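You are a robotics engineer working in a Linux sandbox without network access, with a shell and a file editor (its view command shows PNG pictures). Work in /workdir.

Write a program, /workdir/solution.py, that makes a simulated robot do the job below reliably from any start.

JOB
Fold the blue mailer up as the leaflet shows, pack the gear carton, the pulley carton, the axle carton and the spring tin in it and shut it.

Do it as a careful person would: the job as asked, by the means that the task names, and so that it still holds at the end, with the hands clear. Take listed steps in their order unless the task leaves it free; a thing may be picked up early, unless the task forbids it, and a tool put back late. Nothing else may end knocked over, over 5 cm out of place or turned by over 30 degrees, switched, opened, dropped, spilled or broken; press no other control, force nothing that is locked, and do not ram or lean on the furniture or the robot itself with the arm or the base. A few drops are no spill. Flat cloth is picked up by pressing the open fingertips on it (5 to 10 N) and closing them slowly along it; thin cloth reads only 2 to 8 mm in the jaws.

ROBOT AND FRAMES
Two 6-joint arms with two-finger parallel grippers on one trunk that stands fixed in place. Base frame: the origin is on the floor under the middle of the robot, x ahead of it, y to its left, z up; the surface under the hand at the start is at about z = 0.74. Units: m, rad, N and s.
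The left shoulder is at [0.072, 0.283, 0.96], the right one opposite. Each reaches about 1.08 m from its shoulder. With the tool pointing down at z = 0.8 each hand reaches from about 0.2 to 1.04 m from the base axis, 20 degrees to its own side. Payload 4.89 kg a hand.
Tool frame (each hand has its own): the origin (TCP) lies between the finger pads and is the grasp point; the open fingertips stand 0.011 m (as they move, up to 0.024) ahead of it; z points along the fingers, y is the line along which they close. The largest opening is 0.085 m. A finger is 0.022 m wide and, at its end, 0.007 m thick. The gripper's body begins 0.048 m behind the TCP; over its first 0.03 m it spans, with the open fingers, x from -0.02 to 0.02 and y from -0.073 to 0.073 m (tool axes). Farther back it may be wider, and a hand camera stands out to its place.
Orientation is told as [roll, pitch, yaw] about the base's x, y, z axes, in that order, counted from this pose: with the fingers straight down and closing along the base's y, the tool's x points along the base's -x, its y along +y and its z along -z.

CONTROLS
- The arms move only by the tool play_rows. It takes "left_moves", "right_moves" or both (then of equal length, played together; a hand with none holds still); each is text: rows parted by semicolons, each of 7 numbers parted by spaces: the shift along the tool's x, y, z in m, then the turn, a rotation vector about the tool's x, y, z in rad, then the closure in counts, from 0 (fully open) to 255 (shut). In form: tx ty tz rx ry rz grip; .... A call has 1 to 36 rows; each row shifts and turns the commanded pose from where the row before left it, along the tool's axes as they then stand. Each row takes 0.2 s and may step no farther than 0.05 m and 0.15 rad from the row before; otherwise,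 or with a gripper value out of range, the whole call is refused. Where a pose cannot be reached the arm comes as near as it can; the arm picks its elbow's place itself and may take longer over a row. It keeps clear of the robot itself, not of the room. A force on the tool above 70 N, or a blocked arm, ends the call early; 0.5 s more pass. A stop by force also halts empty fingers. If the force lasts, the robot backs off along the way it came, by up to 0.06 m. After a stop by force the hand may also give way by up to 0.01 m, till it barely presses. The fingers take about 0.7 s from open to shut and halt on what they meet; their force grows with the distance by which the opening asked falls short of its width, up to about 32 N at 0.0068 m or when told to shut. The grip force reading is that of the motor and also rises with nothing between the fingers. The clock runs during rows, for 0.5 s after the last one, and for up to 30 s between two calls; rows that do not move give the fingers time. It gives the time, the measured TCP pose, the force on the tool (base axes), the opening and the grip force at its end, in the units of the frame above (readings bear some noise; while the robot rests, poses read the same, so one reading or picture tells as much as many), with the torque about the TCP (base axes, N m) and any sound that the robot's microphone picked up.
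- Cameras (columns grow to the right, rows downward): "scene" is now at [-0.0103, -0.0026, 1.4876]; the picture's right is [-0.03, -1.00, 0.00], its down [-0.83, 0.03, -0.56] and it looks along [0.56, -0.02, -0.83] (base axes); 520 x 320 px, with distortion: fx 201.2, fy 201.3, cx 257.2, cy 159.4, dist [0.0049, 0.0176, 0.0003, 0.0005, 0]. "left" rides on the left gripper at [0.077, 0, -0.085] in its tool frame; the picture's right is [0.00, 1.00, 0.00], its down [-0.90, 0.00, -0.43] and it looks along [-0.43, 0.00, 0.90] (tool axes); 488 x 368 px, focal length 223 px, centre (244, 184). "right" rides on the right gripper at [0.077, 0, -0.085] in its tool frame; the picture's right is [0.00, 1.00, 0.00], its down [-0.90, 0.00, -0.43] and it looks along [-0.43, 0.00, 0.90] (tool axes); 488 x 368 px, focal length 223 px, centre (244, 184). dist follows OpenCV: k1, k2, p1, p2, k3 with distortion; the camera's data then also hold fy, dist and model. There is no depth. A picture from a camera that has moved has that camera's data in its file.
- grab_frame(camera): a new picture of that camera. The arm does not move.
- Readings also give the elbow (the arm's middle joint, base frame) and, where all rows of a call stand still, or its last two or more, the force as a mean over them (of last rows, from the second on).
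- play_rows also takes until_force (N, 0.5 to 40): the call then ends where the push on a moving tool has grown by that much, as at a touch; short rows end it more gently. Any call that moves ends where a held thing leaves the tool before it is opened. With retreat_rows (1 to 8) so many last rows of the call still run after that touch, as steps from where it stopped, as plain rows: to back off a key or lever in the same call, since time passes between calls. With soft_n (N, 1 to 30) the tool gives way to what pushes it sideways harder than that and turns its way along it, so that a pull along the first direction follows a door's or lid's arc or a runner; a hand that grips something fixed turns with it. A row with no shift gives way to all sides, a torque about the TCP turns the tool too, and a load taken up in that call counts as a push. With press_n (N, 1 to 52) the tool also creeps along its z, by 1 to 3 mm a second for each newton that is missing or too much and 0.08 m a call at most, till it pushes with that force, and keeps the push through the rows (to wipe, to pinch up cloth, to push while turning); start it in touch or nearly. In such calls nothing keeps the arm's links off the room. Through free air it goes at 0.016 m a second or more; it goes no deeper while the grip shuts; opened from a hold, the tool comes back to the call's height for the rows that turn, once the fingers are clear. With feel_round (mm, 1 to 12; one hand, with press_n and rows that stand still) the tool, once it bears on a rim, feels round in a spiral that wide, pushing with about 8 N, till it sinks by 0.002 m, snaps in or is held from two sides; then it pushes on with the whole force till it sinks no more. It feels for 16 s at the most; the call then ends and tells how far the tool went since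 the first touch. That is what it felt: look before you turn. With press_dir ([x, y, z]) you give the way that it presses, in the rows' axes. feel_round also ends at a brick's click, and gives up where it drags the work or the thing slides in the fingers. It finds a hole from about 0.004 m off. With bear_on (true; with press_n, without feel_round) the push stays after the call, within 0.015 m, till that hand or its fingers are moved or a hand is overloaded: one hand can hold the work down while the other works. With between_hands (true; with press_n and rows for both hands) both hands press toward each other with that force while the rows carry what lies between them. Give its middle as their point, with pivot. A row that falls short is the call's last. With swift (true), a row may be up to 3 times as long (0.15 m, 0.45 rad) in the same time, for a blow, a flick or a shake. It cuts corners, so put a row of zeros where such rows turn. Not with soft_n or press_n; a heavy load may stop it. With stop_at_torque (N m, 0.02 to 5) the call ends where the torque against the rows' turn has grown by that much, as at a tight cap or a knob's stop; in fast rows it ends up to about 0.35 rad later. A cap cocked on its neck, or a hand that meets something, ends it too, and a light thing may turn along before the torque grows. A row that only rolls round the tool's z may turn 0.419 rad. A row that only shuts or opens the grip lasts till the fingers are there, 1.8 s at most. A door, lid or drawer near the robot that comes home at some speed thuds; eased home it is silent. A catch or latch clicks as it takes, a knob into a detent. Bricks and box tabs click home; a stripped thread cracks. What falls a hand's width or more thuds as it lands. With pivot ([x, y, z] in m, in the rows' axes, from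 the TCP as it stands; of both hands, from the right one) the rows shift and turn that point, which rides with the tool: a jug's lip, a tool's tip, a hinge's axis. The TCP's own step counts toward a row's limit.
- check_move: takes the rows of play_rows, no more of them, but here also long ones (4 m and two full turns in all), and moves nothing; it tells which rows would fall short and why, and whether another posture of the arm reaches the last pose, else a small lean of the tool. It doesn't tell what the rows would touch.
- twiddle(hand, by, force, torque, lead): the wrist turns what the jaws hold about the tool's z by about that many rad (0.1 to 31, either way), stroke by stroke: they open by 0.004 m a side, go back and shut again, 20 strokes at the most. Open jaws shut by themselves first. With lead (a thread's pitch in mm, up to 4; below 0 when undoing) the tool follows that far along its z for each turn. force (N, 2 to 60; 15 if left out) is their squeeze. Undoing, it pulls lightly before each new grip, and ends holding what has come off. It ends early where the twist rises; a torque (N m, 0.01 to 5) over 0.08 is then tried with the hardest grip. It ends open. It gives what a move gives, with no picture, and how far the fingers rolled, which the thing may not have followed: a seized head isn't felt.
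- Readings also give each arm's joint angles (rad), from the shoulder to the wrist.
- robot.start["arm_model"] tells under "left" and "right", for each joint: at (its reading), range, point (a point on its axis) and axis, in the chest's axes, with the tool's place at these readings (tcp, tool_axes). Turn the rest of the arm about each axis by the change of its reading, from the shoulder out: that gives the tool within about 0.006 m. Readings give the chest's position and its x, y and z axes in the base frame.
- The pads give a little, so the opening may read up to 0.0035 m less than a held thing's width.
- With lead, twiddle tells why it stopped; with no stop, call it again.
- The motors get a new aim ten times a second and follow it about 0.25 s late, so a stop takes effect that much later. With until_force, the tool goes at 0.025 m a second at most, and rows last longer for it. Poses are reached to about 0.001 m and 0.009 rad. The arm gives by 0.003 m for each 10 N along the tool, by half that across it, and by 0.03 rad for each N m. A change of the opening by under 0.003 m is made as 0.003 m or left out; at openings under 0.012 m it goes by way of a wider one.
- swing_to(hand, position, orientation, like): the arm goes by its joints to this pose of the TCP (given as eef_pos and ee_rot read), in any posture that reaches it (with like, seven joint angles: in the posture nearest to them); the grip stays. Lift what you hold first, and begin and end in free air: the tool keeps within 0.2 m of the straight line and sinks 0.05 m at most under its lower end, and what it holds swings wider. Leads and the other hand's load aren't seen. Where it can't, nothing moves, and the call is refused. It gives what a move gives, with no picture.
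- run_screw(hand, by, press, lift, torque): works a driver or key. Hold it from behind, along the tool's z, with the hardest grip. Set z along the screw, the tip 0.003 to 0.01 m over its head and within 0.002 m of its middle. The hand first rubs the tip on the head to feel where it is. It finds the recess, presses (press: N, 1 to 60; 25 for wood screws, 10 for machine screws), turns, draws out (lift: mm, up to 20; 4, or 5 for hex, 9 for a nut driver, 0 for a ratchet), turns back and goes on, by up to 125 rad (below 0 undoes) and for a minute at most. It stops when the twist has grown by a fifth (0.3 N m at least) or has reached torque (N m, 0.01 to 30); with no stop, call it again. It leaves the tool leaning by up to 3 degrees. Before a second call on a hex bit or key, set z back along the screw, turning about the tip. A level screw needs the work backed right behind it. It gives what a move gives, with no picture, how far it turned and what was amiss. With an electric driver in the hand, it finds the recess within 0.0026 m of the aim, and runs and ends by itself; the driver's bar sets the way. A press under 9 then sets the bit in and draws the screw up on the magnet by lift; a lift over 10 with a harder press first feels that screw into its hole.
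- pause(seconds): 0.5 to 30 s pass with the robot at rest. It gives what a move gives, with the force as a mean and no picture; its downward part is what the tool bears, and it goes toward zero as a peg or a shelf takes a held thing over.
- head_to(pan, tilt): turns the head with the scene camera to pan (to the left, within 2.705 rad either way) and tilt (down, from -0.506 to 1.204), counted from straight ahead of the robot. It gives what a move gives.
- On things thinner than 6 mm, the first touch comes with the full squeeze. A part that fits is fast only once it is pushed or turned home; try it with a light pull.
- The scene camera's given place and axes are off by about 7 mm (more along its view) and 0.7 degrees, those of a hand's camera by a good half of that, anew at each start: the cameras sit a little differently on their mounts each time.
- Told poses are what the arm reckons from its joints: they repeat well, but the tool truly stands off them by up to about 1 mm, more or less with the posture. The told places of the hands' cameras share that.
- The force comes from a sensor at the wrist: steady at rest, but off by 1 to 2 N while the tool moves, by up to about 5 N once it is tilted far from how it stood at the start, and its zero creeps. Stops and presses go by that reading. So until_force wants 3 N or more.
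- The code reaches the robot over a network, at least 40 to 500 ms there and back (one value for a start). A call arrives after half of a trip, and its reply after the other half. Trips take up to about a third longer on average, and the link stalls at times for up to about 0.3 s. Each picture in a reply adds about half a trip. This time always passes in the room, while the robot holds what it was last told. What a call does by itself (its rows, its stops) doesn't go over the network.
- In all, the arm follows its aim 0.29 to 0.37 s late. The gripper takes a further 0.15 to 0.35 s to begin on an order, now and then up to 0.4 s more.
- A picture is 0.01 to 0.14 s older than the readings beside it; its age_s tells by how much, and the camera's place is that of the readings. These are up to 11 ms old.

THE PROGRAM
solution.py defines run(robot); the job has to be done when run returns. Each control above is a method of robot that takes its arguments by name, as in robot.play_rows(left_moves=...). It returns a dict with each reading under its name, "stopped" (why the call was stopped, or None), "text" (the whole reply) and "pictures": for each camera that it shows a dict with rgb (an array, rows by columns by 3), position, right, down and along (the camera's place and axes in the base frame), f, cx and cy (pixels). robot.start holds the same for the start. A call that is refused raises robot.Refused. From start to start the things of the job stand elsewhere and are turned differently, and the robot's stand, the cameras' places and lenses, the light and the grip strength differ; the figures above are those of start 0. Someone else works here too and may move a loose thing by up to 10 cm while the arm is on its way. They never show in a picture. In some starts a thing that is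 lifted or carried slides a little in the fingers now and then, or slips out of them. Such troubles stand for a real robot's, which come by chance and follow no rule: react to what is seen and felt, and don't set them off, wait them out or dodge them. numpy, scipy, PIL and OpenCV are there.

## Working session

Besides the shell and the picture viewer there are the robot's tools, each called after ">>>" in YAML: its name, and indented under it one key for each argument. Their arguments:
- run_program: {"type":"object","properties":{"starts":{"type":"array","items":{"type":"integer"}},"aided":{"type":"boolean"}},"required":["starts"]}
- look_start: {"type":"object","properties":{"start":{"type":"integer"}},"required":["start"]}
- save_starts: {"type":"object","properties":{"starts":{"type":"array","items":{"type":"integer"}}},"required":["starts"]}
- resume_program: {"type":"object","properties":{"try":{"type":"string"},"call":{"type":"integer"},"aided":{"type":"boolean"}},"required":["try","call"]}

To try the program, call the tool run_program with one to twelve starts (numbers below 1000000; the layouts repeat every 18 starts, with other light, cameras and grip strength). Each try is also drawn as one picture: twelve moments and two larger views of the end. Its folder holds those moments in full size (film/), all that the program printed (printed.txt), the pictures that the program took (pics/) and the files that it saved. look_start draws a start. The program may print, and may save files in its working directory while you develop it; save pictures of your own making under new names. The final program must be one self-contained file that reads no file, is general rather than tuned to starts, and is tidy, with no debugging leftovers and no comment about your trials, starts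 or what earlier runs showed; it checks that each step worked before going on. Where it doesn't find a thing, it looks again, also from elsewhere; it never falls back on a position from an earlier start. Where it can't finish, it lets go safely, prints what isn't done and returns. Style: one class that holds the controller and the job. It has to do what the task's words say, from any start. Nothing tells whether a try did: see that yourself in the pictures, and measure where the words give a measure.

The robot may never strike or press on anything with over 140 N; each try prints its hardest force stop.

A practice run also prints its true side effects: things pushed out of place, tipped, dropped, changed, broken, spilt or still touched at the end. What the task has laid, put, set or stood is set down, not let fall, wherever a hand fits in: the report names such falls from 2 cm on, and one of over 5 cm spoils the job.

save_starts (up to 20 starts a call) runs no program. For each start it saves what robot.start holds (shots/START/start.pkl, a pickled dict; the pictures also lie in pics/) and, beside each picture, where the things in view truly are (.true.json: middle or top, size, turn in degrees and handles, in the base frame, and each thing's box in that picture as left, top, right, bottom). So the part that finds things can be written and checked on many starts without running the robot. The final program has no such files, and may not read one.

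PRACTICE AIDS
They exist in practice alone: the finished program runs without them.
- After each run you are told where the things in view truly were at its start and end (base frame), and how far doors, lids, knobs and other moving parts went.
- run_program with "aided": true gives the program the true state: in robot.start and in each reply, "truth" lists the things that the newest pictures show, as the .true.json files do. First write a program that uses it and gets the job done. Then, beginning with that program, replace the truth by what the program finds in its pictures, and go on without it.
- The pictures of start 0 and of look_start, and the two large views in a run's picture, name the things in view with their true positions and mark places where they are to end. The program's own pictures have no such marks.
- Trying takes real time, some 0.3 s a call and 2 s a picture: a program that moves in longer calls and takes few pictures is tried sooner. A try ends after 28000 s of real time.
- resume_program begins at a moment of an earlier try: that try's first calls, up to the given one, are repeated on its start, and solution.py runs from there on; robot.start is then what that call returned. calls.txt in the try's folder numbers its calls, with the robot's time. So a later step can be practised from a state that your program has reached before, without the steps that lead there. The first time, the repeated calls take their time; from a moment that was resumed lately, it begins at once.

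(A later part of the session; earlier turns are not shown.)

>>> run_program:
  starts: [55,56,57,58,59,62,63,65,68,69,70,71]
  aided: true

```text
start 55: the program ran to its end; ended at 400 s after 220 calls; force stops 0; side effects: none; picture: runs/041_start55/film.png
truly, at the start (base frame, m): blue mailer middle [0.38, -0.501, 0.741], turned -98.0 degrees; gear carton middle [0.277, -0.084, 0.749], turned 109.0 degrees; blue mailer inside top [0.384, -0.502, 0.743], turned -98.0 degrees; pulley carton middle [0.277, -0.207, 0.749], turned 121.0 degrees; axle carton middle [0.541, -0.156, 0.748], turned -71.0 degrees; spring tin middle [0.377, -0.227, 0.749], turned -103.0 degrees; blue mailer front wall middle [0.288, -0.489, 0.741], turned to 0.0 degrees (shut 90.0, open 0.0); blue mailer back wall middle [0.472, -0.514, 0.741], turned to -0.0 degrees (shut 90.0, open 0.0); blue mailer left outer wall middle [0.398, -0.363, 0.741], turned to 0.0 degrees (shut 90.0, open 0.0); blue mailer left front ear middle [0.306, -0.358, 0.741], turned to -0.0 degrees (shut 90.0, open 0.0); blue mailer left back ear middle [0.488, -0.382, 0.741], turned to 0.0 degrees (shut 90.0, open 0.0); blue mailer left wall top middle [0.403, -0.328, 0.741], turned to 0.0 degrees (shut 90.0, open 0.0); blue mailer right outer wall middle [0.361, -0.64, 0.741], turned to 0.0 degrees (shut 90.0, open 0.0); blue mailer right front ear middle [0.272, -0.621, 0.741], turned to -0.0 degrees (shut 90.0, open 0.0); blue mailer left inner wall middle [0.407, -0.294, 0.741], turned to 0.0 degrees (shut 90.0, open 0.0); blue mailer right back ear middle [0.453, -0.645, 0.741], turned to 0.0 degrees (shut 90.0, open 0.0)
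truly, at the end (base frame, m): blue mailer middle [0.358, -0.287, 0.742], turned -106.0 degrees; gear carton middle [0.254, -0.064, 0.749], turned 110.0 degrees; blue mailer inside top [0.362, -0.288, 0.743], turned -106.0 degrees; pulley carton middle [0.529, -0.046, 0.749], turned 120.0 degrees; axle carton middle [0.595, -0.126, 0.748], turned -72.0 degrees; spring tin middle [0.665, -0.067, 0.749], turned -103.0 degrees; blue mailer right outer wall middle [0.32, -0.421, 0.742], turned to 0.0 degrees (shut 90.0, open 0.0); blue mailer left front ear middle [0.306, -0.134, 0.742], turned to 0.0 degrees (shut 90.0, open 0.0); blue mailer right wall top middle [0.31, -0.455, 0.742], turned to 0.0 degrees (shut 90.0, open 0.0); blue mailer left wall top middle [0.406, -0.119, 0.742], turned to -0.1 degrees (shut 90.0, open 0.0); blue mailer left outer wall middle [0.396, -0.152, 0.742], turned to 0.0 degrees (shut 90.0, open 0.0); blue mailer left inner wall middle [0.415, -0.086, 0.742], turned to 0.1 degrees (shut 90.0, open 0.0); blue mailer right back ear middle [0.41, -0.439, 0.742], turned to 0.2 degrees (shut 90.0, open 0.0); blue mailer right front ear middle [0.234, -0.389, 0.742], turned to 0.0 degrees (shut 90.0, open 0.0); blue mailer right inner wall middle [0.301, -0.488, 0.742], turned to 0.0 degrees (shut 90.0, open 0.0); blue mailer back wall middle [0.448, -0.312, 0.742], turned to 0.0 degrees (shut 90.0, open 0.0)
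truly, parts that move: blue mailer front wall turns from 90 (shut) to 0 (open) degrees: 0 at the start, 0 to 0.2 on the way, 0.2 at the end; blue mailer back wall turns from 90 (shut) to 0 (open) degrees: -0 at the start, -0 to -0 on the way, 0 at the end; blue mailer left outer wall turns from 90 (shut) to 0 (open) degrees: 0 at the start, 0 to 0 on the way, 0 at the end; blue mailer left front ear turns from 90 (shut) to 0 (open) degrees: -0 at the start, -0 to -0 on the way, 0 at the end; blue mailer left back ear turns from 90 (shut) to 0 (open) degrees: 0 at the start, 0 to 0.1 on the way, 0.1 at the end; blue mailer left wall top turns from 90 (shut) to 0 (open) degrees: 0 at the start, -0.1 to 0 on the way, -0.1 at the end; blue mailer right outer wall turns from 90 (shut) to 0 (open) degrees: 0 at the start, 0 to 0 on the way, 0 at the end; blue mailer right front ear turns from 90 (shut) to 0 (open) degrees: -0 at the start, -0 to -0 on the way, 0 at the end

start 56: the program ran to its end; ended at 1048 s after 583 calls; force stops 0; side effects: none; picture: runs/041_start56/film.png
truly, at the start (base frame, m): blue mailer middle [0.393, -0.17, 0.741], turned -87.0 degrees; gear carton middle [0.542, 0.069, 0.749], turned 152.0 degrees; blue mailer inside top [0.397, -0.17, 0.743], turned -87.0 degrees; pulley carton middle [0.713, 0.126, 0.749], turned -66.0 degrees; axle carton middle [0.697, 0.02, 0.748], turned 145.0 degrees; spring tin middle [0.618, 0.179, 0.749], turned -125.0 degrees; blue mailer right back ear middle [0.491, -0.298, 0.741], turned to 0.0 degrees (shut 90.0, open 0.0); blue mailer right lid wing middle [0.584, -0.281, 0.741], turned to 0.0 degrees (shut 90.0, open 0.0); blue mailer back wall middle [0.486, -0.165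, 0.741], turned to -0.0 degrees (shut 90.0, open 0.0); blue mailer lid middle [0.577, -0.16, 0.741], turned to -0.0 degrees (shut 90.0, open 0.0); blue mailer right outer wall middle [0.4, -0.31, 0.741], turned to 0.0 degrees (shut 90.0, open 0.0); blue mailer right wall top middle [0.402, -0.345, 0.741], turned to 0.0 degrees (shut 90.0, open 0.0); blue mailer right inner wall middle [0.404, -0.379, 0.741], turned to 0.0 degrees (shut 90.0, open 0.0); blue mailer tuck flap middle [0.665, -0.156, 0.741], turned to -0.0 degrees (shut 90.0, open 0.0); blue mailer right front ear middle [0.308, -0.308, 0.741], turned to -0.0 degrees (shut 90.0, open 0.0); steel yoke ring middle [0.5, -0.525, 0.756], turned 90.0 degrees
truly, at the end (base frame, m): blue mailer right wall top middle [0.455, -0.237, 0.804], turned to 93.5 degrees (shut 90.0, open 0.0); blue mailer left wall top middle [0.472, -0.027, 0.804], turned to 92.5 degrees (shut 90.0, open 0.0); blue mailer right lid wing middle [0.457, -0.228, 0.779], turned to 91.5 degrees (shut 90.0, open 0.0); blue mailer right outer wall middle [0.455, -0.24, 0.773], turned to 89.6 degrees (shut 90.0, open 0.0); blue mailer left lid wing middle [0.472, -0.037, 0.779], turned to 92.5 degrees (shut 90.0, open 0.0); blue mailer left outer wall middle [0.472, -0.024, 0.773], turned to 89.6 degrees (shut 90.0, open 0.0); blue mailer right inner wall middle [0.456, -0.233, 0.773], turned to 85.9 degrees (shut 90.0, open 0.0); blue mailer left inner wall middle [0.471, -0.031, 0.773], turned to 86.8 degrees (shut 90.0, open 0.0); blue mailer lid middle [0.464, -0.132, 0.802], turned to 91.5 degrees (shut 90.0, open 0.0); blue mailer front wall middle [0.402, -0.128, 0.773], turned to 89.4 degrees (shut 90.0, open 0.0); blue mailer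 back wall middle [0.524, -0.137, 0.773], turned to 90.7 degrees (shut 90.0, open 0.0); red magnet middle [0.395, -0.514, 0.759], turned -90.0 degrees; steel yoke ring middle [0.5, -0.525, 0.756], turned 90.0 degrees; blue magnet middle [0.395, -0.589, 0.759], turned -90.0 degrees; brown bearing bridge middle [0.62, -0.565, 0.744], turned -90.0 degrees
truly, parts that move: blue mailer right back ear turns from 90 (shut) to 0 (open) degrees: 0 at the start, -16.5 to 149.3 on the way, 89.5 at the end; blue mailer right lid wing turns from 90 (shut) to 0 (open) degrees: 0 at the start, -1 to 153.5 on the way, 91.5 at the end; blue mailer back wall turns from 90 (shut) to 0 (open) degrees: -0 at the start, -1.7 to 150.8 on the way, 90.7 at the end; blue mailer lid turns from 90 (shut) to 0 (open) degrees: -0 at the start, -54.3 to 91.5 on the way, 91.5 at the end; blue mailer right outer wall turns from 90 (shut) to 0 (open) degrees: 0 at the start, 0 to 90.4 on the way, 89.6 at the end; blue mailer right wall top turns from 90 (shut) to 0 (open) degrees: 0 at the start, -0.4 to 99.7 on the way, 93.5 at the end; blue mailer right inner wall turns from 90 (shut) to 0 (open) degrees: 0 at the start, 0 to 108 on the way, 85.9 at the end; blue mailer tuck flap turns from 90 (shut) to 0 (open) degrees: -0 at the start, -0.9 to 102 on the way, 88.1 at the end

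start 57: the program ran to its end; ended at 1042 s after 522 calls; force stops 0; side effects: none; picture: runs/041_start57/film.png
truly, at the start (base frame, m): blue mailer middle [0.668, -0.099, 0.741], turned 22.0 degrees; gear carton middle [0.365, -0.037, 0.749], turned -176.0 degrees; blue mailer inside top [0.666, -0.096, 0.743], turned 22.0 degrees; pulley carton middle [0.336, 0.098, 0.749], turned 85.0 degrees; axle carton middle [0.393, 0.141, 0.748], turned -47.0 degrees; spring tin middle [0.476, 0.205, 0.749], turned -178.0 degrees; blue mailer tuck flap middle [0.564, 0.153, 0.741], turned to -0.0 degrees (shut 90.0, open 0.0); blue mailer left outer wall middle [0.538, -0.152, 0.741], turned to 0.0 degrees (shut 90.0, open 0.0); blue mailer left wall top middle [0.506, -0.165, 0.741], turned to 0.0 degrees (shut 90.0, open 0.0); blue mailer left inner wall middle [0.474, -0.178, 0.741], turned to 0.0 degrees (shut 90.0, open 0.0); blue mailer left front ear middle [0.58, -0.234, 0.741], turned to -0.0 degrees (shut 90.0, open 0.0); blue mailer left back ear middle [0.51, -0.065, 0.741], turned to 0.0 degrees (shut 90.0, open 0.0); blue mailer lid middle [0.598, 0.071, 0.741], turned to -0.0 degrees (shut 90.0, open 0.0); blue mailer front wall middle [0.703, -0.185, 0.741], turned to 0.0 degrees (shut 90.0, open 0.0); blue mailer back wall middle [0.632, -0.013, 0.741], turned to -0.0 degrees (shut 90.0, open 0.0); blue mailer left lid wing middle [0.486, 0.027, 0.741], turned to 0.0 degrees (shut 90.0, open 0.0)
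truly, at the end (base frame, m): blue mailer middle [0.586, -0.174, 0.741], turned -56.0 degrees; gear carton middle [0.317, -0.021, 0.749], turned -177.0 degrees; blue mailer inside top [0.589, -0.172, 0.743], turned -56.0 degrees; pulley carton middle [0.336, 0.098, 0.749], turned 85.0 degrees; axle carton middle [0.393, 0.141, 0.748], turned -47.0 degrees; spring tin middle [0.476, 0.205, 0.749], turned -178.0 degrees; blue mailer tuck flap middle [0.654, -0.128, 0.951], turned to 0.2 degrees (shut 90.0, open 0.0); blue mailer right lid wing middle [0.713, -0.233, 0.865], turned to -0.5 degrees (shut 90.0, open 0.0); blue mailer lid middle [0.645, -0.134, 0.864], turned to -5.3 degrees (shut 90.0, open 0.0); blue mailer right inner wall middle [0.66, -0.283, 0.819], turned to 25.2 degrees (shut 90.0, open 0.0); blue mailer left lid wing middle [0.577, -0.034, 0.865], turned to 0.1 degrees (shut 90.0, open 0.0); blue mailer left wall top middle [0.526, -0.087, 0.804], turned to 93.4 degrees (shut 90.0, open 0.0); blue mailer right wall top middle [0.671, -0.299, 0.791], turned to 54.3 degrees (shut 90.0, open 0.0); blue mailer right back ear middle [0.674, -0.242, 0.773], turned to 88.2 degrees (shut 90.0, open 0.0); blue mailer left front ear middle [0.498, -0.107, 0.772], turned to 89.5 degrees (shut 90.0, open 0.0); blue mailer right front ear middle [0.617, -0.281, 0.772], turned to 88.0 degrees (shut 90.0, open 0.0)
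truly, parts that move: blue mailer tuck flap turns from 90 (shut) to 0 (open) degrees: -0 at the start, -0 to 0.3 on the way, 0.2 at the end; blue mailer left outer wall turns from 90 (shut) to 0 (open) degrees: 0 at the start, -3.9 to 90.4 on the way, 89.6 at the end; blue mailer left wall top turns from 90 (shut) to 0 (open) degrees: 0 at the start, -1.6 to 99.3 on the way, 93.4 at the end; blue mailer left inner wall turns from 90 (shut) to 0 (open) degrees: 0 at the start, 0 to 98.7 on the way, 85.9 at the end; blue mailer left front ear turns from 90 (shut) to 0 (open) degrees: -0 at the start, -45.3 to 153.1 on the way, 89.5 at the end; blue mailer left back ear turns from 90 (shut) to 0 (open) degrees: 0 at the start, -38.2 to 147.2 on the way, 89.5 at the end; blue mailer lid turns from 90 (shut) to 0 (open) degrees: -0 at the start, -25.6 to 31 on the way, -5.3 at the end; blue mailer front wall turns from 90 (shut) to 0 (open) degrees: 0 at the start, 0 to 152.8 on the way, 89.9 at the end

start 58: the program ran to its end; ended at 1331 s after 656 calls; force stops 1, the hardest at 70 N; side effects: none; picture: runs/041_start58/film.png
truly, at the start (base frame, m): blue mailer middle [0.383, -0.185, 0.741], turned -63.0 degrees; gear carton middle [0.322, 0.159, 0.749], turned -94.0 degrees; blue mailer inside top [0.387, -0.184, 0.743], turned -63.0 degrees; pulley carton middle [0.609, 0.124, 0.749], turned -175.0 degrees; axle carton middle [0.485, 0.128, 0.748], turned 151.0 degrees; spring tin middle [0.258, 0.065, 0.749], turned -174.0 degrees; leaflet middle [0.799, -0.14, 0.873], turned -91.0 degrees; blue mailer right lid wing middle [0.603, -0.208, 0.741], turned to 0.0 degrees (shut 90.0, open 0.0); blue mailer right back ear middle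 [0.525, -0.262, 0.741], turned to 0.0 degrees (shut 90.0, open 0.0); blue mailer right inner wall middle [0.478, -0.372, 0.741], turned to 0.0 degrees (shut 90.0, open 0.0); blue mailer left lid wing middle [0.494, 0.006, 0.741], turned to 0.0 degrees (shut 90.0, open 0.0); blue mailer right wall top middle [0.463, -0.341, 0.741], turned to 0.0 degrees (shut 90.0, open 0.0); blue mailer right outer wall middle [0.447, -0.31, 0.741], turned to 0.0 degrees (shut 90.0, open 0.0); blue mailer lid middle [0.547, -0.102, 0.741], turned to -0.0 degrees (shut 90.0, open 0.0); blue mailer tuck flap middle [0.626, -0.062, 0.741], turned to -0.0 degrees (shut 90.0, open 0.0); blue mailer back wall middle [0.466, -0.143, 0.741], turned to -0.0 degrees (shut 90.0, open 0.0)
truly, at the end (base frame, m): blue mailer left wall top middle [0.428, -0.029, 0.804], turned to 93.1 degrees (shut 90.0, open 0.0); blue mailer right wall top middle [0.459, -0.237, 0.804], turned to 93.1 degrees (shut 90.0, open 0.0); blue mailer left lid wing middle [0.43, -0.037, 0.779], turned to 90.8 degrees (shut 90.0, open 0.0); blue mailer left outer wall middle [0.427, -0.026, 0.773], turned to 89.6 degrees (shut 90.0, open 0.0); blue mailer right lid wing middle [0.459, -0.228, 0.779], turned to 91.2 degrees (shut 90.0, open 0.0); blue mailer right outer wall middle [0.46, -0.24, 0.773], turned to 89.6 degrees (shut 90.0, open 0.0); blue mailer left inner wall middle [0.428, -0.033, 0.773], turned to 86.2 degrees (shut 90.0, open 0.0); blue mailer right inner wall middle [0.459, -0.233, 0.773], turned to 86.3 degrees (shut 90.0, open 0.0); blue mailer lid middle [0.444, -0.133, 0.802], turned to 91.5 degrees (shut 90.0, open 0.0); blue mailer front wall middle [0.382, -0.142, 0.773], turned to 89.4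 degrees (shut 90.0, open 0.0); blue mailer back wall middle [0.504, -0.124, 0.773], turned to 90.8 degrees (shut 90.0, open 0.0); steel yoke ring middle [0.4, -0.525, 0.756], turned 90.0 degrees; red magnet middle [0.295, -0.514, 0.759], turned -90.0 degrees; brown bearing bridge middle [0.52, -0.565, 0.744], turned -90.0 degrees; blue magnet middle [0.295, -0.589, 0.759], turned -90.0 degrees; motor foot middle [0.4, -0.69, 0.786], turned -90.0 degrees
truly, parts that move: blue mailer right lid wing turns from 90 (shut) to 0 (open) degrees: 0 at the start, -0.6 to 154.9 on the way, 91.2 at the end; blue mailer right back ear turns from 90 (shut) to 0 (open) degrees: 0 at the start, -18.4 to 149.8 on the way, 89.5 at the end; blue mailer right inner wall turns from 90 (shut) to 0 (open) degrees: 0 at the start, 0 to 108.7 on the way, 86.3 at the end; blue mailer left lid wing turns from 90 (shut) to 0 (open) degrees: 0 at the start, -0.8 to 154.5 on the way, 90.8 at the end; blue mailer right wall top turns from 90 (shut) to 0 (open) degrees: 0 at the start, 0 to 99.6 on the way, 93.1 at the end; blue mailer right outer wall turns from 90 (shut) to 0 (open) degrees: 0 at the start, 0 to 90.4 on the way, 89.6 at the end; blue mailer lid turns from 90 (shut) to 0 (open) degrees: -0 at the start, -55.5 to 91.5 on the way, 91.5 at the end; blue mailer tuck flap turns from 90 (shut) to 0 (open) degrees: -0 at the start, -0.5 to 99.7 on the way, 88.1 at the end

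start 59: the program ran to its end; ended at 521 s after 313 calls; force stops 0; side effects: none; picture: runs/041_start59/film.png
truly, at the start (base frame, m): blue mailer middle [0.713, -0.103, 0.741], turned -53.0 degrees; gear carton middle [0.57, 0.165, 0.749], turned 113.0 degrees; blue mailer inside top [0.716, -0.1, 0.743], turned -53.0 degrees; pulley carton middle [0.464, 0.001, 0.749], turned 100.0 degrees; axle carton middle [0.633, 0.22, 0.748], turned 148.0 degrees; spring tin middle [0.525, 0.096, 0.749], turned -137.0 degrees; blue mailer left inner wall middle [0.587, 0.064, 0.741], turned to 0.0 degrees (shut 90.0, open 0.0); blue mailer front wall middle [0.639, -0.158, 0.741], turned to 0.0 degrees (shut 90.0, open 0.0); blue mailer left front ear middle [0.56, -0.052, 0.741], turned to -0.0 degrees (shut 90.0, open 0.0); blue mailer left wall top middle [0.607, 0.037, 0.741], turned to 0.0 degrees (shut 90.0, open 0.0); blue mailer left back ear middle [0.706, 0.058, 0.741], turned to 0.0 degrees (shut 90.0, open 0.0); blue mailer left lid wing middle [0.788, 0.105, 0.741], turned to 0.0 degrees (shut 90.0, open 0.0); blue mailer left outer wall middle [0.628, 0.009, 0.741], turned to 0.0 degrees (shut 90.0, open 0.0); door lever middle [0.715, 0.66, 1.021], turned to -0.0 degrees (shut 0.0, open 40.0); blue mailer right front ear middle [0.719, -0.263, 0.741], turned to -0.0 degrees (shut 90.0, open 0.0); blue mailer right outer wall middle [0.797, -0.214, 0.741], turned to 0.0 degrees (shut 90.0, open 0.0)
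truly, at the end (base frame, m): blue mailer middle [0.713, -0.103, 0.741], turned -53.0 degrees; gear carton middle [0.677, 0.294, 0.749], turned 114.0 degrees; blue mailer inside top [0.716, -0.1, 0.743], turned -53.0 degrees; pulley carton middle [0.397, 0.039, 0.749], turned 100.0 degrees; axle carton middle [0.748, 0.377, 0.748], turned 148.0 degrees; spring tin middle [0.543, 0.182, 0.749], turned -137.0 degrees; blue mailer left inner wall middle [0.587, 0.064, 0.742], turned to -0.0 degrees (shut 90.0, open 0.0); blue mailer left wall top middle [0.607, 0.037, 0.742], turned to -0.0 degrees (shut 90.0, open 0.0); blue mailer left outer wall middle [0.628, 0.009, 0.742], turned to 0.0 degrees (shut 90.0, open 0.0); blue mailer left back ear middle [0.706, 0.058, 0.742], turned to 0.0 degrees (shut 90.0, open 0.0); blue mailer left front ear middle [0.56, -0.052, 0.742], turned to 0.0 degrees (shut 90.0, open 0.0); blue mailer left lid wing middle [0.788, 0.105, 0.741], turned to 0.0 degrees (shut 90.0, open 0.0); blue mailer back wall middle [0.787, -0.046, 0.741], turned to 0.0 degrees (shut 90.0, open 0.0); blue mailer front wall middle [0.639, -0.158, 0.742], turned to 0.0 degrees (shut 90.0, open 0.0); blue mailer lid middle [0.86, 0.009, 0.741], turned to -0.0 degrees (shut 90.0, open 0.0)
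truly, parts that move: blue mailer left inner wall turns from 90 (shut) to 0 (open) degrees: 0 at the start, 0 to 0 on the way, -0 at the end; blue mailer front wall turns from 90 (shut) to 0 (open) degrees: 0 at the start, 0 to 0 on the way, 0 at the end; blue mailer left front ear turns from 90 (shut) to 0 (open) degrees: -0 at the start, -0 to -0 on the way, 0 at the end; blue mailer left wall top turns from 90 (shut) to 0 (open) degrees: 0 at the start, 0 to 0 on the way, -0 at the end; blue mailer left back ear turns from 90 (shut) to 0 (open) degrees: 0 at the start, 0 to 0 on the way, 0 at the end; blue mailer left lid wing turns from 90 (shut) to 0 (open) degrees: 0 at the start, 0 to 0 on the way, 0 at the end; blue mailer left outer wall turns from 90 (shut) to 0 (open) degrees: 0 at the start, 0 to 0 on the way, 0 at the end; door lever turns from 0 (shut) to 40 (open) degrees: -0 at the start, -0 to -0 on the way, -0 at the end

start 62: the program ran to its end; ended at 1368 s after 691 calls; force stops 1, the hardest at 70 N; side effects: none; picture: runs/041_start62/film.png
truly, at the start (base frame, m): blue mailer middle [0.39, -0.137, 0.741], turned -113.0 degrees; gear carton middle [0.251, 0.169, 0.749], turned 71.0 degrees; blue mailer inside top [0.394, -0.138, 0.743], turned -113.0 degrees; pulley carton middle [0.673, 0.102, 0.749], turned 31.0 degrees; axle carton middle [0.564, 0.102, 0.748], turned 127.0 degrees; spring tin middle [0.372, 0.161, 0.749], turned -112.0 degrees; blue mailer lid middle [0.56, -0.209, 0.741], turned to -0.0 degrees (shut 90.0, open 0.0); blue mailer back wall middle [0.476, -0.173, 0.741], turned to -0.0 degrees (shut 90.0, open 0.0); blue mailer left lid wing middle [0.608, -0.098, 0.741], turned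 to 0.0 degrees (shut 90.0, open 0.0); blue mailer left back ear middle [0.526, -0.05, 0.741], turned to 0.0 degrees (shut 90.0, open 0.0); blue mailer tuck flap middle [0.641, -0.243, 0.741], turned to -0.0 degrees (shut 90.0, open 0.0); leaflet middle [0.792, -0.183, 0.873], turned -90.0 degrees; door lever middle [0.922, 0.411, 1.021], turned to -0.0 degrees (shut 0.0, open 40.0); blue mailer right lid wing middle [0.514, -0.32, 0.741], turned to 0.0 degrees (shut 90.0, open 0.0); blue mailer left outer wall middle [0.445, -0.008, 0.741], turned to 0.0 degrees (shut 90.0, open 0.0); blue mailer right back ear middle [0.423, -0.294, 0.741], turned to 0.0 degrees (shut 90.0, open 0.0)
truly, at the end (base frame, m): blue mailer left wall top middle [0.444, 0.034, 0.804], turned to 92.6 degrees (shut 90.0, open 0.0); blue mailer right wall top middle [0.44, -0.176, 0.804], turned to 93.1 degrees (shut 90.0, open 0.0); blue mailer left lid wing middle [0.445, 0.026, 0.779], turned to 90.8 degrees (shut 90.0, open 0.0); blue mailer left outer wall middle [0.445, 0.038, 0.773], turned to 89.6 degrees (shut 90.0, open 0.0); blue mailer right outer wall middle [0.44, -0.179, 0.773], turned to 89.6 degrees (shut 90.0, open 0.0); blue mailer right lid wing middle [0.441, -0.166, 0.779], turned to 94.1 degrees (shut 90.0, open 0.0); blue mailer left inner wall middle [0.444, 0.03, 0.773], turned to 86.8 degrees (shut 90.0, open 0.0); blue mailer right inner wall middle [0.44, -0.172, 0.773], turned to 86.2 degrees (shut 90.0, open 0.0); blue mailer lid middle [0.443, -0.071, 0.802], turned to 91.3 degrees (shut 90.0, open 0.0); blue mailer front wall middle [0.38, -0.07, 0.773], turned to 89.3 degrees (shut 90.0, open 0.0); blue mailer back wall middle [0.503, -0.072, 0.773],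 turned to 90.9 degrees (shut 90.0, open 0.0); red magnet middle [0.295, -0.514, 0.759], turned -90.0 degrees; steel yoke ring middle [0.4, -0.525, 0.756], turned 90.0 degrees; blue magnet middle [0.295, -0.589, 0.759], turned -90.0 degrees; brown bearing bridge middle [0.52, -0.565, 0.744], turned -90.0 degrees; leaflet middle [0.792, -0.183, 0.873], turned -90.0 degrees
truly, parts that move: blue mailer lid turns from 90 (shut) to 0 (open) degrees: -0 at the start, -55.5 to 91.3 on the way, 91.3 at the end; blue mailer back wall turns from 90 (shut) to 0 (open) degrees: -0 at the start, -1.5 to 154.3 on the way, 90.9 at the end; blue mailer left lid wing turns from 90 (shut) to 0 (open) degrees: 0 at the start, -0.8 to 154.7 on the way, 90.8 at the end; blue mailer left back ear turns from 90 (shut) to 0 (open) degrees: 0 at the start, -51.6 to 150.3 on the way, 89.6 at the end; blue mailer tuck flap turns from 90 (shut) to 0 (open) degrees: -0 at the start, -0 to 101.7 on the way, 88.2 at the end; door lever turns from 0 (shut) to 40 (open) degrees: -0 at the start, -0 to -0 on the way, -0 at the end; blue mailer right lid wing turns from 90 (shut) to 0 (open) degrees: 0 at the start, -1.1 to 157.8 on the way, 94.1 at the end; blue mailer left outer wall turns from 90 (shut) to 0 (open) degrees: 0 at the start, -4.3 to 90.4 on the way, 89.6 at the end

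start 63: the program ran to its end; ended at 1049 s after 638 calls; force stops 0; side effects: none; picture: runs/041_start63/film.png
truly, at the start (base frame, m): blue mailer middle [0.582, -0.135, 0.741], turned -65.0 degrees; gear carton middle [0.333, 0.046, 0.749], turned -19.0 degrees; blue mailer inside top [0.585, -0.133, 0.743], turned -65.0 degrees; pulley carton middle [0.377, 0.149, 0.749], turned -41.0 degrees; axle carton middle [0.468, 0.167, 0.748], turned -50.0 degrees; spring tin middle [0.54, 0.229, 0.749], turned 123.0 degrees; blue mailer front wall middle [0.498, -0.174, 0.741], turned to 0.0 degrees (shut 90.0, open 0.0); blue mailer right front ear middle [0.555, -0.293, 0.741], turned to -0.0 degrees (shut 90.0, open 0.0); blue mailer right outer wall middle [0.641, -0.261, 0.741], turned to 0.0 degrees (shut 90.0, open 0.0); blue mailer left front ear middle [0.442, -0.054, 0.741], turned to -0.0 degrees (shut 90.0, open 0.0); blue mailer back wall middle [0.666, -0.095, 0.741], turned to -0.0 degrees (shut 90.0, open 0.0); blue mailer right wall top middle [0.656, -0.293, 0.741], turned to 0.0 degrees (shut 90.0, open 0.0); blue mailer left outer wall middle [0.522, -0.008, 0.741], turned to 0.0 degrees (shut 90.0, open 0.0); blue mailer right back ear middle [0.721, -0.215, 0.741], turned to 0.0 degrees (shut 90.0, open 0.0); blue mailer right inner wall middle [0.671, -0.324, 0.741], turned to 0.0 degrees (shut 90.0, open 0.0); blue mailer left wall top middle [0.507, 0.024, 0.741], turned to 0.0 degrees (shut 90.0, open 0.0)
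truly, at the end (base frame, m): blue mailer left wall top middle [0.547, 0.081, 0.804], turned to 92.5 degrees (shut 90.0, open 0.0); blue mailer right wall top middle [0.578, -0.127, 0.804], turned to 92.8 degrees (shut 90.0, open 0.0); blue mailer left lid wing middle [0.549, 0.072, 0.779], turned to 92.1 degrees (shut 90.0, open 0.0); blue mailer left outer wall middle [0.547, 0.084, 0.773], turned to 89.6 degrees (shut 90.0, open 0.0); blue mailer right lid wing middle [0.577, -0.119, 0.779], turned to 90.9 degrees (shut 90.0, open 0.0); blue mailer right outer wall middle [0.578, -0.131, 0.773], turned to 89.6 degrees (shut 90.0, open 0.0); blue mailer left inner wall middle [0.548, 0.077, 0.773], turned to 86.8 degrees (shut 90.0, open 0.0); blue mailer right inner wall middle [0.577, -0.124, 0.773], turned to 86.5 degrees (shut 90.0, open 0.0); blue mailer lid middle [0.563, -0.023, 0.802], turned to 91.5 degrees (shut 90.0, open 0.0); blue mailer front wall middle [0.501, -0.032, 0.773], turned to 89.4 degrees (shut 90.0, open 0.0); blue mailer back wall middle [0.623, -0.014, 0.773], turned to 90.7 degrees (shut 90.0, open 0.0); red magnet middle [0.82, -0.402, 0.759], turned -45.0 degrees; steel yoke ring middle [0.902, -0.336, 0.756], turned 135.0 degrees
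truly, parts that move: blue mailer front wall turns from 90 (shut) to 0 (open) degrees: 0 at the start, 0 to 152.6 on the way, 89.4 at the end; blue mailer right front ear turns from 90 (shut) to 0 (open) degrees: -0 at the start, -44.5 to 150 on the way, 89.5 at the end; blue mailer right outer wall turns from 90 (shut) to 0 (open) degrees: 0 at the start, 0 to 90.4 on the way, 89.6 at the end; blue mailer left front ear turns from 90 (shut) to 0 (open) degrees: -0 at the start, -44.5 to 150.1 on the way, 89.5 at the end; blue mailer back wall turns from 90 (shut) to 0 (open) degrees: -0 at the start, -1.5 to 150.3 on the way, 90.7 at the end; blue mailer right wall top turns from 90 (shut) to 0 (open) degrees: 0 at the start, -0.2 to 99.6 on the way, 92.8 at the end; blue mailer left outer wall turns from 90 (shut) to 0 (open) degrees: 0 at the start, -3.9 to 90.4 on the way, 89.6 at the end; blue mailer right back ear turns from 90 (shut) to 0 (open) degrees: 0 at the start, -15.4 to 151.3 on the way, 89.5 at the end

start 65: the program ran to its end; ended at 230 s after 124 calls; force stops 0; side effects: none; picture: runs/041_start65/film.png
truly, at the start (base frame, m): blue mailer middle [0.632, -0.073, 0.741], turned -40.0 degrees; gear carton middle [0.374, 0.087, 0.749], turned -47.0 degrees; blue mailer inside top [0.634, -0.07, 0.743], turned -40.0 degrees; pulley carton middle [0.473, 0.188, 0.749], turned 21.0 degrees; axle carton middle [0.578, 0.215, 0.748], turned 90.0 degrees; spring tin middle [0.63, 0.304, 0.749], turned -99.0 degrees; blue mailer front wall middle [0.572, -0.145, 0.741], turned to 0.0 degrees (shut 90.0, open 0.0); blue mailer left front ear middle [0.471, -0.059, 0.741], turned to -0.0 degrees (shut 90.0, open 0.0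); blue mailer left outer wall middle [0.524, 0.016, 0.741], turned to 0.0 degrees (shut 90.0, open 0.0); blue mailer right front ear middle [0.674, -0.229, 0.741], turned to -0.0 degrees (shut 90.0, open 0.0); blue mailer left wall top middle [0.497, 0.039, 0.741], turned to 0.0 degrees (shut 90.0, open 0.0); blue mailer right outer wall middle [0.739, -0.163, 0.741], turned to 0.0 degrees (shut 90.0, open 0.0); blue mailer back wall middle [0.691, -0.002, 0.741], turned to -0.0 degrees (shut 90.0, open 0.0); blue mailer left inner wall middle [0.471, 0.061, 0.741], turned to 0.0 degrees (shut 90.0, open 0.0); blue mailer left back ear middle [0.589, 0.082, 0.741], turned to 0.0 degrees (shut 90.0, open 0.0); blue mailer right wall top middle [0.766, -0.185, 0.741], turned to 0.0 degrees (shut 90.0, open 0.0)
truly, at the end (base frame, m): blue mailer middle [0.519, 0.027, 0.742], turned -113.0 degrees; gear carton middle [0.372, 0.088, 0.749], turned -47.0 degrees; blue mailer inside top [0.522, 0.026, 0.743], turned -113.0 degrees; pulley carton middle [0.431, 0.228, 0.749], turned 22.0 degrees; axle carton middle [0.52, 0.292, 0.748], turned 88.0 degrees; spring tin middle [0.63, 0.304, 0.749], turned -99.0 degrees; blue mailer left lid wing middle [0.731, 0.069, 0.775], turned to 1.2 degrees (shut 90.0, open 0.0); blue mailer tuck flap middle [0.758, -0.072, 0.809], turned to -0.0 degrees (shut 90.0, open 0.0); blue mailer lid middle [0.684, -0.042, 0.774], turned to 16.7 degrees (shut 90.0, open 0.0); blue mailer left back ear middle [0.654, 0.114, 0.745], turned to -0.0 degrees (shut 90.0, open 0.0); blue mailer left inner wall middle [0.599, 0.22, 0.742], turned to 0.9 degrees (shut 90.0, open 0.0); blue mailer left wall top middle [0.586, 0.189, 0.742], turned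 to 0.5 degrees (shut 90.0, open 0.0); blue mailer left outer wall middle [0.573, 0.157, 0.742], turned to 0.0 degrees (shut 90.0, open 0.0); blue mailer back wall middle [0.604, -0.008, 0.746], turned to 7.3 degrees (shut 90.0, open 0.0); blue mailer left front ear middle [0.485, 0.185, 0.742], turned to 0.2 degrees (shut 90.0, open 0.0); leaflet middle [0.932, 0.269, 0.873], turned -44.0 degrees
truly, parts that move: blue mailer front wall turns from 90 (shut) to 0 (open) degrees: 0 at the start, 0 to 0.6 on the way, 0.6 at the end; blue mailer left front ear turns from 90 (shut) to 0 (open) degrees: -0 at the start, -0 to 0.3 on the way, 0.2 at the end; blue mailer left outer wall turns from 90 (shut) to 0 (open) degrees: 0 at the start, -6.1 to 0.1 on the way, 0 at the end; blue mailer right front ear turns from 90 (shut) to 0 (open) degrees: -0 at the start, -0 to -0 on the way, 0 at the end; blue mailer left wall top turns from 90 (shut) to 0 (open) degrees: 0 at the start, -1.4 to 1.8 on the way, 0.5 at the end; blue mailer right outer wall turns from 90 (shut) to 0 (open) degrees: 0 at the start, -0.4 to 0 on the way, -0.4 at the end; blue mailer back wall turns from 90 (shut) to 0 (open) degrees: -0 at the start, -1.6 to 21.9 on the way, 7.3 at the end; blue mailer left inner wall turns from 90 (shut) to 0 (open) degrees: 0 at the start, 0 to 3.1 on the way, 0.9 at the end

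start 68: the program ran to its end; ended at 248 s after 116 calls; force stops 0; side effects: none; picture: runs/041_start68/film.png
truly, at the start (base frame, m): blue mailer middle [0.349, -0.142, 0.741], turned -81.0 degrees; gear carton middle [0.299, 0.157, 0.749], turned 118.0 degrees; blue mailer inside top [0.353, -0.141, 0.743], turned -81.0 degrees; pulley carton middle [0.57, 0.079, 0.749], turned -95.0 degrees; axle carton middle [0.424, 0.188, 0.748], turned -32.0 degrees; spring tin middle [0.443, 0.083, 0.749], turned 1.0 degrees; blue mailer right back ear middle [0.46, -0.259, 0.741], turned to 0.0 degrees (shut 90.0, open 0.0); blue mailer right lid wing middle [0.551, -0.233, 0.741], turned to 0.0 degrees (shut 90.0, open 0.0); blue mailer back wall middle [0.441, -0.128, 0.741], turned to -0.0 degrees (shut 90.0, open 0.0); blue mailer lid middle [0.532, -0.114, 0.741], turned to -0.0 degrees (shut 90.0, open 0.0); blue mailer right outer wall middle [0.37, -0.28, 0.741], turned to 0.0 degrees (shut 90.0, open 0.0); blue mailer right wall top middle [0.376, -0.315, 0.741], turned to 0.0 degrees (shut 90.0, open 0.0); blue mailer right inner wall middle [0.381, -0.349, 0.741], turned to 0.0 degrees (shut 90.0, open 0.0); blue mailer tuck flap middle [0.618, -0.101, 0.741], turned to -0.0 degrees (shut 90.0, open 0.0); door lever middle [0.922, 0.411, 1.021], turned to -0.0 degrees (shut 0.0, open 40.0); leaflet middle [0.774, -0.093, 0.873], turned -87.0 degrees
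truly, at the end (base frame, m): blue mailer middle [0.362, -0.229, 0.741], turned -106.0 degrees; gear carton middle [0.299, 0.157, 0.749], turned 118.0 degrees; blue mailer inside top [0.366, -0.23, 0.743], turned -106.0 degrees; pulley carton middle [0.57, 0.079, 0.749], turned -95.0 degrees; axle carton middle [0.424, 0.188, 0.748], turned -32.0 degrees; spring tin middle [0.443, 0.083, 0.749], turned 1.0 degrees; blue mailer right lid wing middle [0.418, -0.371, 0.86], turned to 0.3 degrees (shut 90.0, open 0.0); blue mailer tuck flap middle [0.463, -0.259, 0.946], turned to 0.2 degrees (shut 90.0, open 0.0); blue mailer right front ear middle [0.258, -0.335, 0.771], turned to -15.6 degrees (shut 90.0, open 0.0); blue mailer left front ear middle [0.332, -0.083, 0.771], turned to -15.6 degrees (shut 90.0, open 0.0); blue mailer lid middle [0.452, -0.255, 0.859], turned to 14.8 degrees (shut 90.0, open 0.0); blue mailer left lid wing middle [0.486, -0.14, 0.86], turned to 1.4 degrees (shut 90.0, open 0.0); blue mailer right back ear middle [0.395, -0.376, 0.769], turned to 0.2 degrees (shut 90.0, open 0.0); blue mailer right outer wall middle [0.323, -0.363, 0.741], turned to 0.0 degrees (shut 90.0, open 0.0); blue mailer front wall middle [0.302, -0.211, 0.773], turned to 88.4 degrees (shut 90.0, open 0.0); blue mailer right wall top middle [0.313, -0.397, 0.742], turned to 0.0 degrees (shut 90.0, open 0.0)
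truly, parts that move: blue mailer right back ear turns from 90 (shut) to 0 (open) degrees: 0 at the start, 0 to 0.2 on the way, 0.2 at the end; blue mailer right lid wing turns from 90 (shut) to 0 (open) degrees: 0 at the start, 0 to 0.4 on the way, 0.3 at the end; blue mailer back wall turns from 90 (shut) to 0 (open) degrees: -0 at the start, -1.6 to 123 on the way, 67.8 at the end; blue mailer lid turns from 90 (shut) to 0 (open) degrees: -0 at the start, -0 to 33.9 on the way, 14.8 at the end; blue mailer right outer wall turns from 90 (shut) to 0 (open) degrees: 0 at the start, 0 to 0 on the way, 0 at the end; blue mailer right wall top turns from 90 (shut) to 0 (open) degrees: 0 at the start, 0 to 0.1 on the way, 0 at the end; blue mailer right inner wall turns from 90 (shut) to 0 (open) degrees: 0 at the start, 0 to 0 on the way, 0 at the end; blue mailer tuck flap turns from 90 (shut) to 0 (open) degrees: -0 at the start, -0 to 0.2 on the way, 0.2 at the end

start 69: the program ran to its end; ended at 1107 s after 681 calls; force stops 0; side effects: none; picture: runs/041_start69/film.png
truly, at the start (base frame, m): blue mailer middle [0.399, -0.192, 0.741], turned -119.0 degrees; gear carton middle [0.332, 0.199, 0.749], turned -160.0 degrees; blue mailer inside top [0.402, -0.194, 0.743], turned -119.0 degrees; pulley carton middle [0.576, 0.093, 0.749], turned -114.0 degrees; axle carton middle [0.434, 0.115, 0.748], turned -23.0 degrees; spring tin middle [0.255, 0.09, 0.749], turned -114.0 degrees; blue mailer back wall middle [0.48, -0.237, 0.741], turned to -0.0 degrees (shut 90.0, open 0.0); blue mailer lid middle [0.56, -0.282, 0.741], turned to -0.0 degrees (shut 90.0, open 0.0); blue mailer left back ear middle [0.543, -0.121, 0.741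], turned to 0.0 degrees (shut 90.0, open 0.0); blue mailer left lid wing middle [0.619, -0.177, 0.741], turned to 0.0 degrees (shut 90.0, open 0.0); door lever middle [0.922, 0.411, 1.021], turned to -0.0 degrees (shut 0.0, open 40.0); blue mailer left outer wall middle [0.467, -0.07, 0.741], turned to 0.0 degrees (shut 90.0, open 0.0); blue mailer tuck flap middle [0.637, -0.324, 0.741], turned to -0.0 degrees (shut 90.0, open 0.0); blue mailer right back ear middle [0.415, -0.352, 0.741], turned to 0.0 degrees (shut 90.0, open 0.0); blue mailer right lid wing middle [0.502, -0.387, 0.741], turned to 0.0 degrees (shut 90.0, open 0.0); leaflet middle [0.796, -0.183, 0.873], turned -89.0 degrees
truly, at the end (base frame, m): blue mailer right wall top middle [0.444, -0.211, 0.804], turned to 93.3 degrees (shut 90.0, open 0.0); blue mailer left wall top middle [0.443, -0.001, 0.804], turned to 93.7 degrees (shut 90.0, open 0.0); blue mailer right lid wing middle [0.445, -0.202, 0.779], turned to 92.6 degrees (shut 90.0, open 0.0); blue mailer right outer wall middle [0.444, -0.215, 0.773], turned to 89.6 degrees (shut 90.0, open 0.0); blue mailer left lid wing middle [0.444, -0.009, 0.779], turned to 89.8 degrees (shut 90.0, open 0.0); blue mailer left outer wall middle [0.443, 0.002, 0.773], turned to 89.6 degrees (shut 90.0, open 0.0); blue mailer right inner wall middle [0.444, -0.208, 0.773], turned to 86.1 degrees (shut 90.0, open 0.0); blue mailer left inner wall middle [0.443, -0.005, 0.773], turned to 85.7 degrees (shut 90.0, open 0.0); blue mailer lid middle [0.444, -0.106, 0.802], turned to 91.5 degrees (shut 90.0, open 0.0); blue mailer front wall middle [0.382, -0.107, 0.773], turned to 89.7 degrees (shut 90.0, open 0.0); blue mailer back wall middle [0.505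, -0.106, 0.773], turned to 90.7 degrees (shut 90.0, open 0.0); red magnet middle [0.295, -0.514, 0.759], turned -90.0 degrees; steel yoke ring middle [0.4, -0.525, 0.756], turned 90.0 degrees; blue magnet middle [0.295, -0.589, 0.759], turned -90.0 degrees; brown bearing bridge middle [0.52, -0.565, 0.744], turned -90.0 degrees; leaflet middle [0.796, -0.183, 0.873], turned -89.0 degrees
truly, parts that move: blue mailer back wall turns from 90 (shut) to 0 (open) degrees: -0 at the start, -1.6 to 151.7 on the way, 90.7 at the end; blue mailer lid turns from 90 (shut) to 0 (open) degrees: -0 at the start, -55 to 91.5 on the way, 91.5 at the end; blue mailer left back ear turns from 90 (shut) to 0 (open) degrees: 0 at the start, -41.9 to 150.2 on the way, 89.6 at the end; blue mailer left lid wing turns from 90 (shut) to 0 (open) degrees: 0 at the start, -0.8 to 153.7 on the way, 89.8 at the end; door lever turns from 0 (shut) to 40 (open) degrees: -0 at the start, -0 to -0 on the way, -0 at the end; blue mailer left outer wall turns from 90 (shut) to 0 (open) degrees: 0 at the start, -2.5 to 90.4 on the way, 89.6 at the end; blue mailer tuck flap turns from 90 (shut) to 0 (open) degrees: -0 at the start, -0 to 101.3 on the way, 88.1 at the end; blue mailer right back ear turns from 90 (shut) to 0 (open) degrees: 0 at the start, -17.9 to 151.8 on the way, 89.5 at the end

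start 70: the program ran to its end; ended at 1137 s after 564 calls; force stops 0; side effects: none; picture: runs/041_start70/film.png
truly, at the start (base frame, m): blue mailer middle [0.605, -0.155, 0.741], turned -49.0 degrees; gear carton middle [0.35, -0.013, 0.749], turned -25.0 degrees; blue mailer inside top [0.608, -0.152, 0.743], turned -49.0 degrees; pulley carton middle [0.559, 0.129, 0.749], turned 110.0 degrees; axle carton middle [0.434, 0.101, 0.748], turned -19.0 degrees; spring tin middle [0.587, 0.222, 0.749], turned -103.0 degrees; blue mailer front wall middle [0.536, -0.216, 0.741], turned to 0.0 degrees (shut 90.0, open 0.0); blue mailer left back ear middle [0.587, 0.005, 0.741], turned to 0.0 degrees (shut 90.0, open 0.0); blue mailer left lid wing middle [0.665, 0.058, 0.741], turned to 0.0 degrees (shut 90.0, open 0.0); blue mailer left inner wall middle [0.467, 0.002, 0.741], turned to 0.0 degrees (shut 90.0, open 0.0); blue mailer left front ear middle [0.449, -0.116, 0.741], turned to -0.0 degrees (shut 90.0, open 0.0); blue mailer right front ear middle [0.624, -0.315, 0.741], turned to -0.0 degrees (shut 90.0, open 0.0); blue mailer left wall top middle [0.49, -0.023, 0.741], turned to 0.0 degrees (shut 90.0, open 0.0); blue mailer left outer wall middle [0.513, -0.05, 0.741], turned to 0.0 degrees (shut 90.0, open 0.0); blue mailer right outer wall middle [0.698, -0.26, 0.741], turned to 0.0 degrees (shut 90.0, open 0.0); blue mailer right wall top middle [0.721, -0.286, 0.741], turned to 0.0 degrees (shut 90.0, open 0.0)
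truly, at the end (base frame, m): blue mailer middle [0.578, -0.147, 0.741], turned -57.0 degrees; gear carton middle [0.35, -0.013, 0.749], turned -25.0 degrees; blue mailer inside top [0.581, -0.145, 0.743], turned -57.0 degrees; pulley carton middle [0.559, 0.129, 0.749], turned 110.0 degrees; axle carton middle [0.452, 0.152, 0.748], turned -18.0 degrees; spring tin middle [0.587, 0.222, 0.749], turned -103.0 degrees; blue mailer tuck flap middle [0.636, -0.11, 0.952], turned to -0.0 degrees (shut 90.0, open 0.0); blue mailer left lid wing middle [0.568, -0.011, 0.865], turned to 0.1 degrees (shut 90.0, open 0.0); blue mailer right inner wall middle [0.643, -0.249, 0.807], turned to 50.0 degrees (shut 90.0, open 0.0); blue mailer right lid wing middle [0.698, -0.213, 0.865], turned to -0.3 degrees (shut 90.0, open 0.0); blue mailer left wall top middle [0.521, -0.058, 0.804], turned to 92.2 degrees (shut 90.0, open 0.0); blue mailer right wall top middle [0.659, -0.274, 0.791], turned to 58.4 degrees (shut 90.0, open 0.0); blue mailer lid middle [0.633, -0.112, 0.864], turned to -2.3 degrees (shut 90.0, open 0.0); blue mailer right front ear middle [0.605, -0.252, 0.772], turned to 93.8 degrees (shut 90.0, open 0.0); blue mailer left inner wall middle [0.523, -0.062, 0.773], turned to 87.1 degrees (shut 90.0, open 0.0); blue mailer left outer wall middle [0.519, -0.056, 0.773], turned to 89.6 degrees (shut 90.0, open 0.0)
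truly, parts that move: blue mailer front wall turns from 90 (shut) to 0 (open) degrees: 0 at the start, 0 to 153.8 on the way, 89.8 at the end; blue mailer left back ear turns from 90 (shut) to 0 (open) degrees: 0 at the start, -37.5 to 149.1 on the way, 89.5 at the end; blue mailer left lid wing turns from 90 (shut) to 0 (open) degrees: 0 at the start, -0.9 to 6.3 on the way, 0.1 at the end; blue mailer left inner wall turns from 90 (shut) to 0 (open) degrees: 0 at the start, 0 to 108.7 on the way, 87.1 at the end; blue mailer left front ear turns from 90 (shut) to 0 (open) degrees: -0 at the start, -48.8 to 150.9 on the way, 89.5 at the end; blue mailer right front ear turns from 90 (shut) to 0 (open) degrees: -0 at the start, -48.8 to 165.5 on the way, 93.8 at the end; blue mailer left wall top turns from 90 (shut) to 0 (open) degrees: 0 at the start, -1.5 to 99.3 on the way, 92.2 at the end; blue mailer left outer wall turns from 90 (shut) to 0 (open) degrees: 0 at the start, -1.8 to 90.4 on the way, 89.6 at the end

start 71: the program ran to its end; ended at 1077 s after 565 calls; force stops 0; side effects: none; picture: runs/041_start71/film.png
truly, at the start (base frame, m): blue mailer middle [0.641, -0.185, 0.741], turned -50.0 degrees; gear carton middle [0.388, -0.051, 0.749], turned 14.0 degrees; blue mailer inside top [0.644, -0.183, 0.743], turned -50.0 degrees; pulley carton middle [0.378, 0.073, 0.749], turned 45.0 degrees; axle carton middle [0.432, 0.202, 0.748], turned -108.0 degrees; spring tin middle [0.466, 0.112, 0.749], turned -35.0 degrees; blue mailer front wall middle [0.57, -0.245, 0.741], turned to 0.0 degrees (shut 90.0, open 0.0); blue mailer right front ear middle [0.655, -0.346, 0.741], turned to -0.0 degrees (shut 90.0, open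 0.0); blue mailer right outer wall middle [0.731, -0.293, 0.741], turned to 0.0 degrees (shut 90.0, open 0.0); blue mailer left front ear middle [0.486, -0.142, 0.741], turned to -0.0 degrees (shut 90.0, open 0.0); blue mailer right wall top middle [0.753, -0.32, 0.741], turned to 0.0 degrees (shut 90.0, open 0.0); blue mailer left outer wall middle [0.552, -0.078, 0.741], turned to 0.0 degrees (shut 90.0, open 0.0); blue mailer back wall middle [0.713, -0.126, 0.741], turned to -0.0 degrees (shut 90.0, open 0.0); blue mailer right inner wall middle [0.775, -0.346, 0.741], turned to 0.0 degrees (shut 90.0, open 0.0); blue mailer right back ear middle [0.796, -0.229, 0.741], turned to 0.0 degrees (shut 90.0, open 0.0); leaflet middle [0.831, 0.212, 0.873], turned -41.0 degrees
truly, at the end (base frame, m): blue mailer left wall top middle [0.518, -0.077, 0.804], turned to 92.5 degrees (shut 90.0, open 0.0); blue mailer right wall top middle [0.66, -0.233, 0.804], turned to 93.3 degrees (shut 90.0, open 0.0); blue mailer left lid wing middle [0.525, -0.083, 0.779], turned to 92.9 degrees (shut 90.0, open 0.0); blue mailer left outer wall middle [0.516, -0.074, 0.773], turned to 89.6 degrees (shut 90.0, open 0.0); blue mailer right lid wing middle [0.654, -0.225, 0.779], turned to 91.8 degrees (shut 90.0, open 0.0); blue mailer right outer wall middle [0.662, -0.235, 0.773], turned to 89.6 degrees (shut 90.0, open 0.0); blue mailer left inner wall middle [0.521, -0.08, 0.773], turned to 86.8 degrees (shut 90.0, open 0.0); blue mailer right inner wall middle [0.657, -0.23, 0.773], turned to 86.0 degrees (shut 90.0, open 0.0); blue mailer lid middle [0.59, -0.154, 0.802], turned to 91.5 degrees (shut 90.0, open 0.0); blue mailer front wall middle [0.543, -0.196, 0.773],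 turned to 89.7 degrees (shut 90.0, open 0.0); red magnet middle [0.784, -0.438, 0.759], turned -45.0 degrees; blue mailer back wall middle [0.634, -0.114, 0.773], turned to 90.7 degrees (shut 90.0, open 0.0); steel yoke ring middle [0.866, -0.371, 0.756], turned 135.0 degrees; brown bearing bridge middle [0.979, -0.315, 0.744], turned -45.0 degrees; motor foot middle [0.983, -0.488, 0.786], turned -45.0 degrees
truly, parts that move: blue mailer front wall turns from 90 (shut) to 0 (open) degrees: 0 at the start, 0 to 155.1 on the way, 89.7 at the end; blue mailer right front ear turns from 90 (shut) to 0 (open) degrees: -0 at the start, -53.5 to 148.6 on the way, 89.5 at the end; blue mailer right outer wall turns from 90 (shut) to 0 (open) degrees: 0 at the start, 0 to 90.4 on the way, 89.6 at the end; blue mailer left front ear turns from 90 (shut) to 0 (open) degrees: -0 at the start, -53.5 to 150.2 on the way, 89.5 at the end; blue mailer right wall top turns from 90 (shut) to 0 (open) degrees: 0 at the start, 0 to 99.6 on the way, 93.3 at the end; blue mailer left outer wall turns from 90 (shut) to 0 (open) degrees: 0 at the start, -2.1 to 90.4 on the way, 89.6 at the end; blue mailer back wall turns from 90 (shut) to 0 (open) degrees: -0 at the start, -1.6 to 148.9 on the way, 90.7 at the end; blue mailer right inner wall turns from 90 (shut) to 0 (open) degrees: 0 at the start, 0 to 110 on the way, 86 at the end
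```

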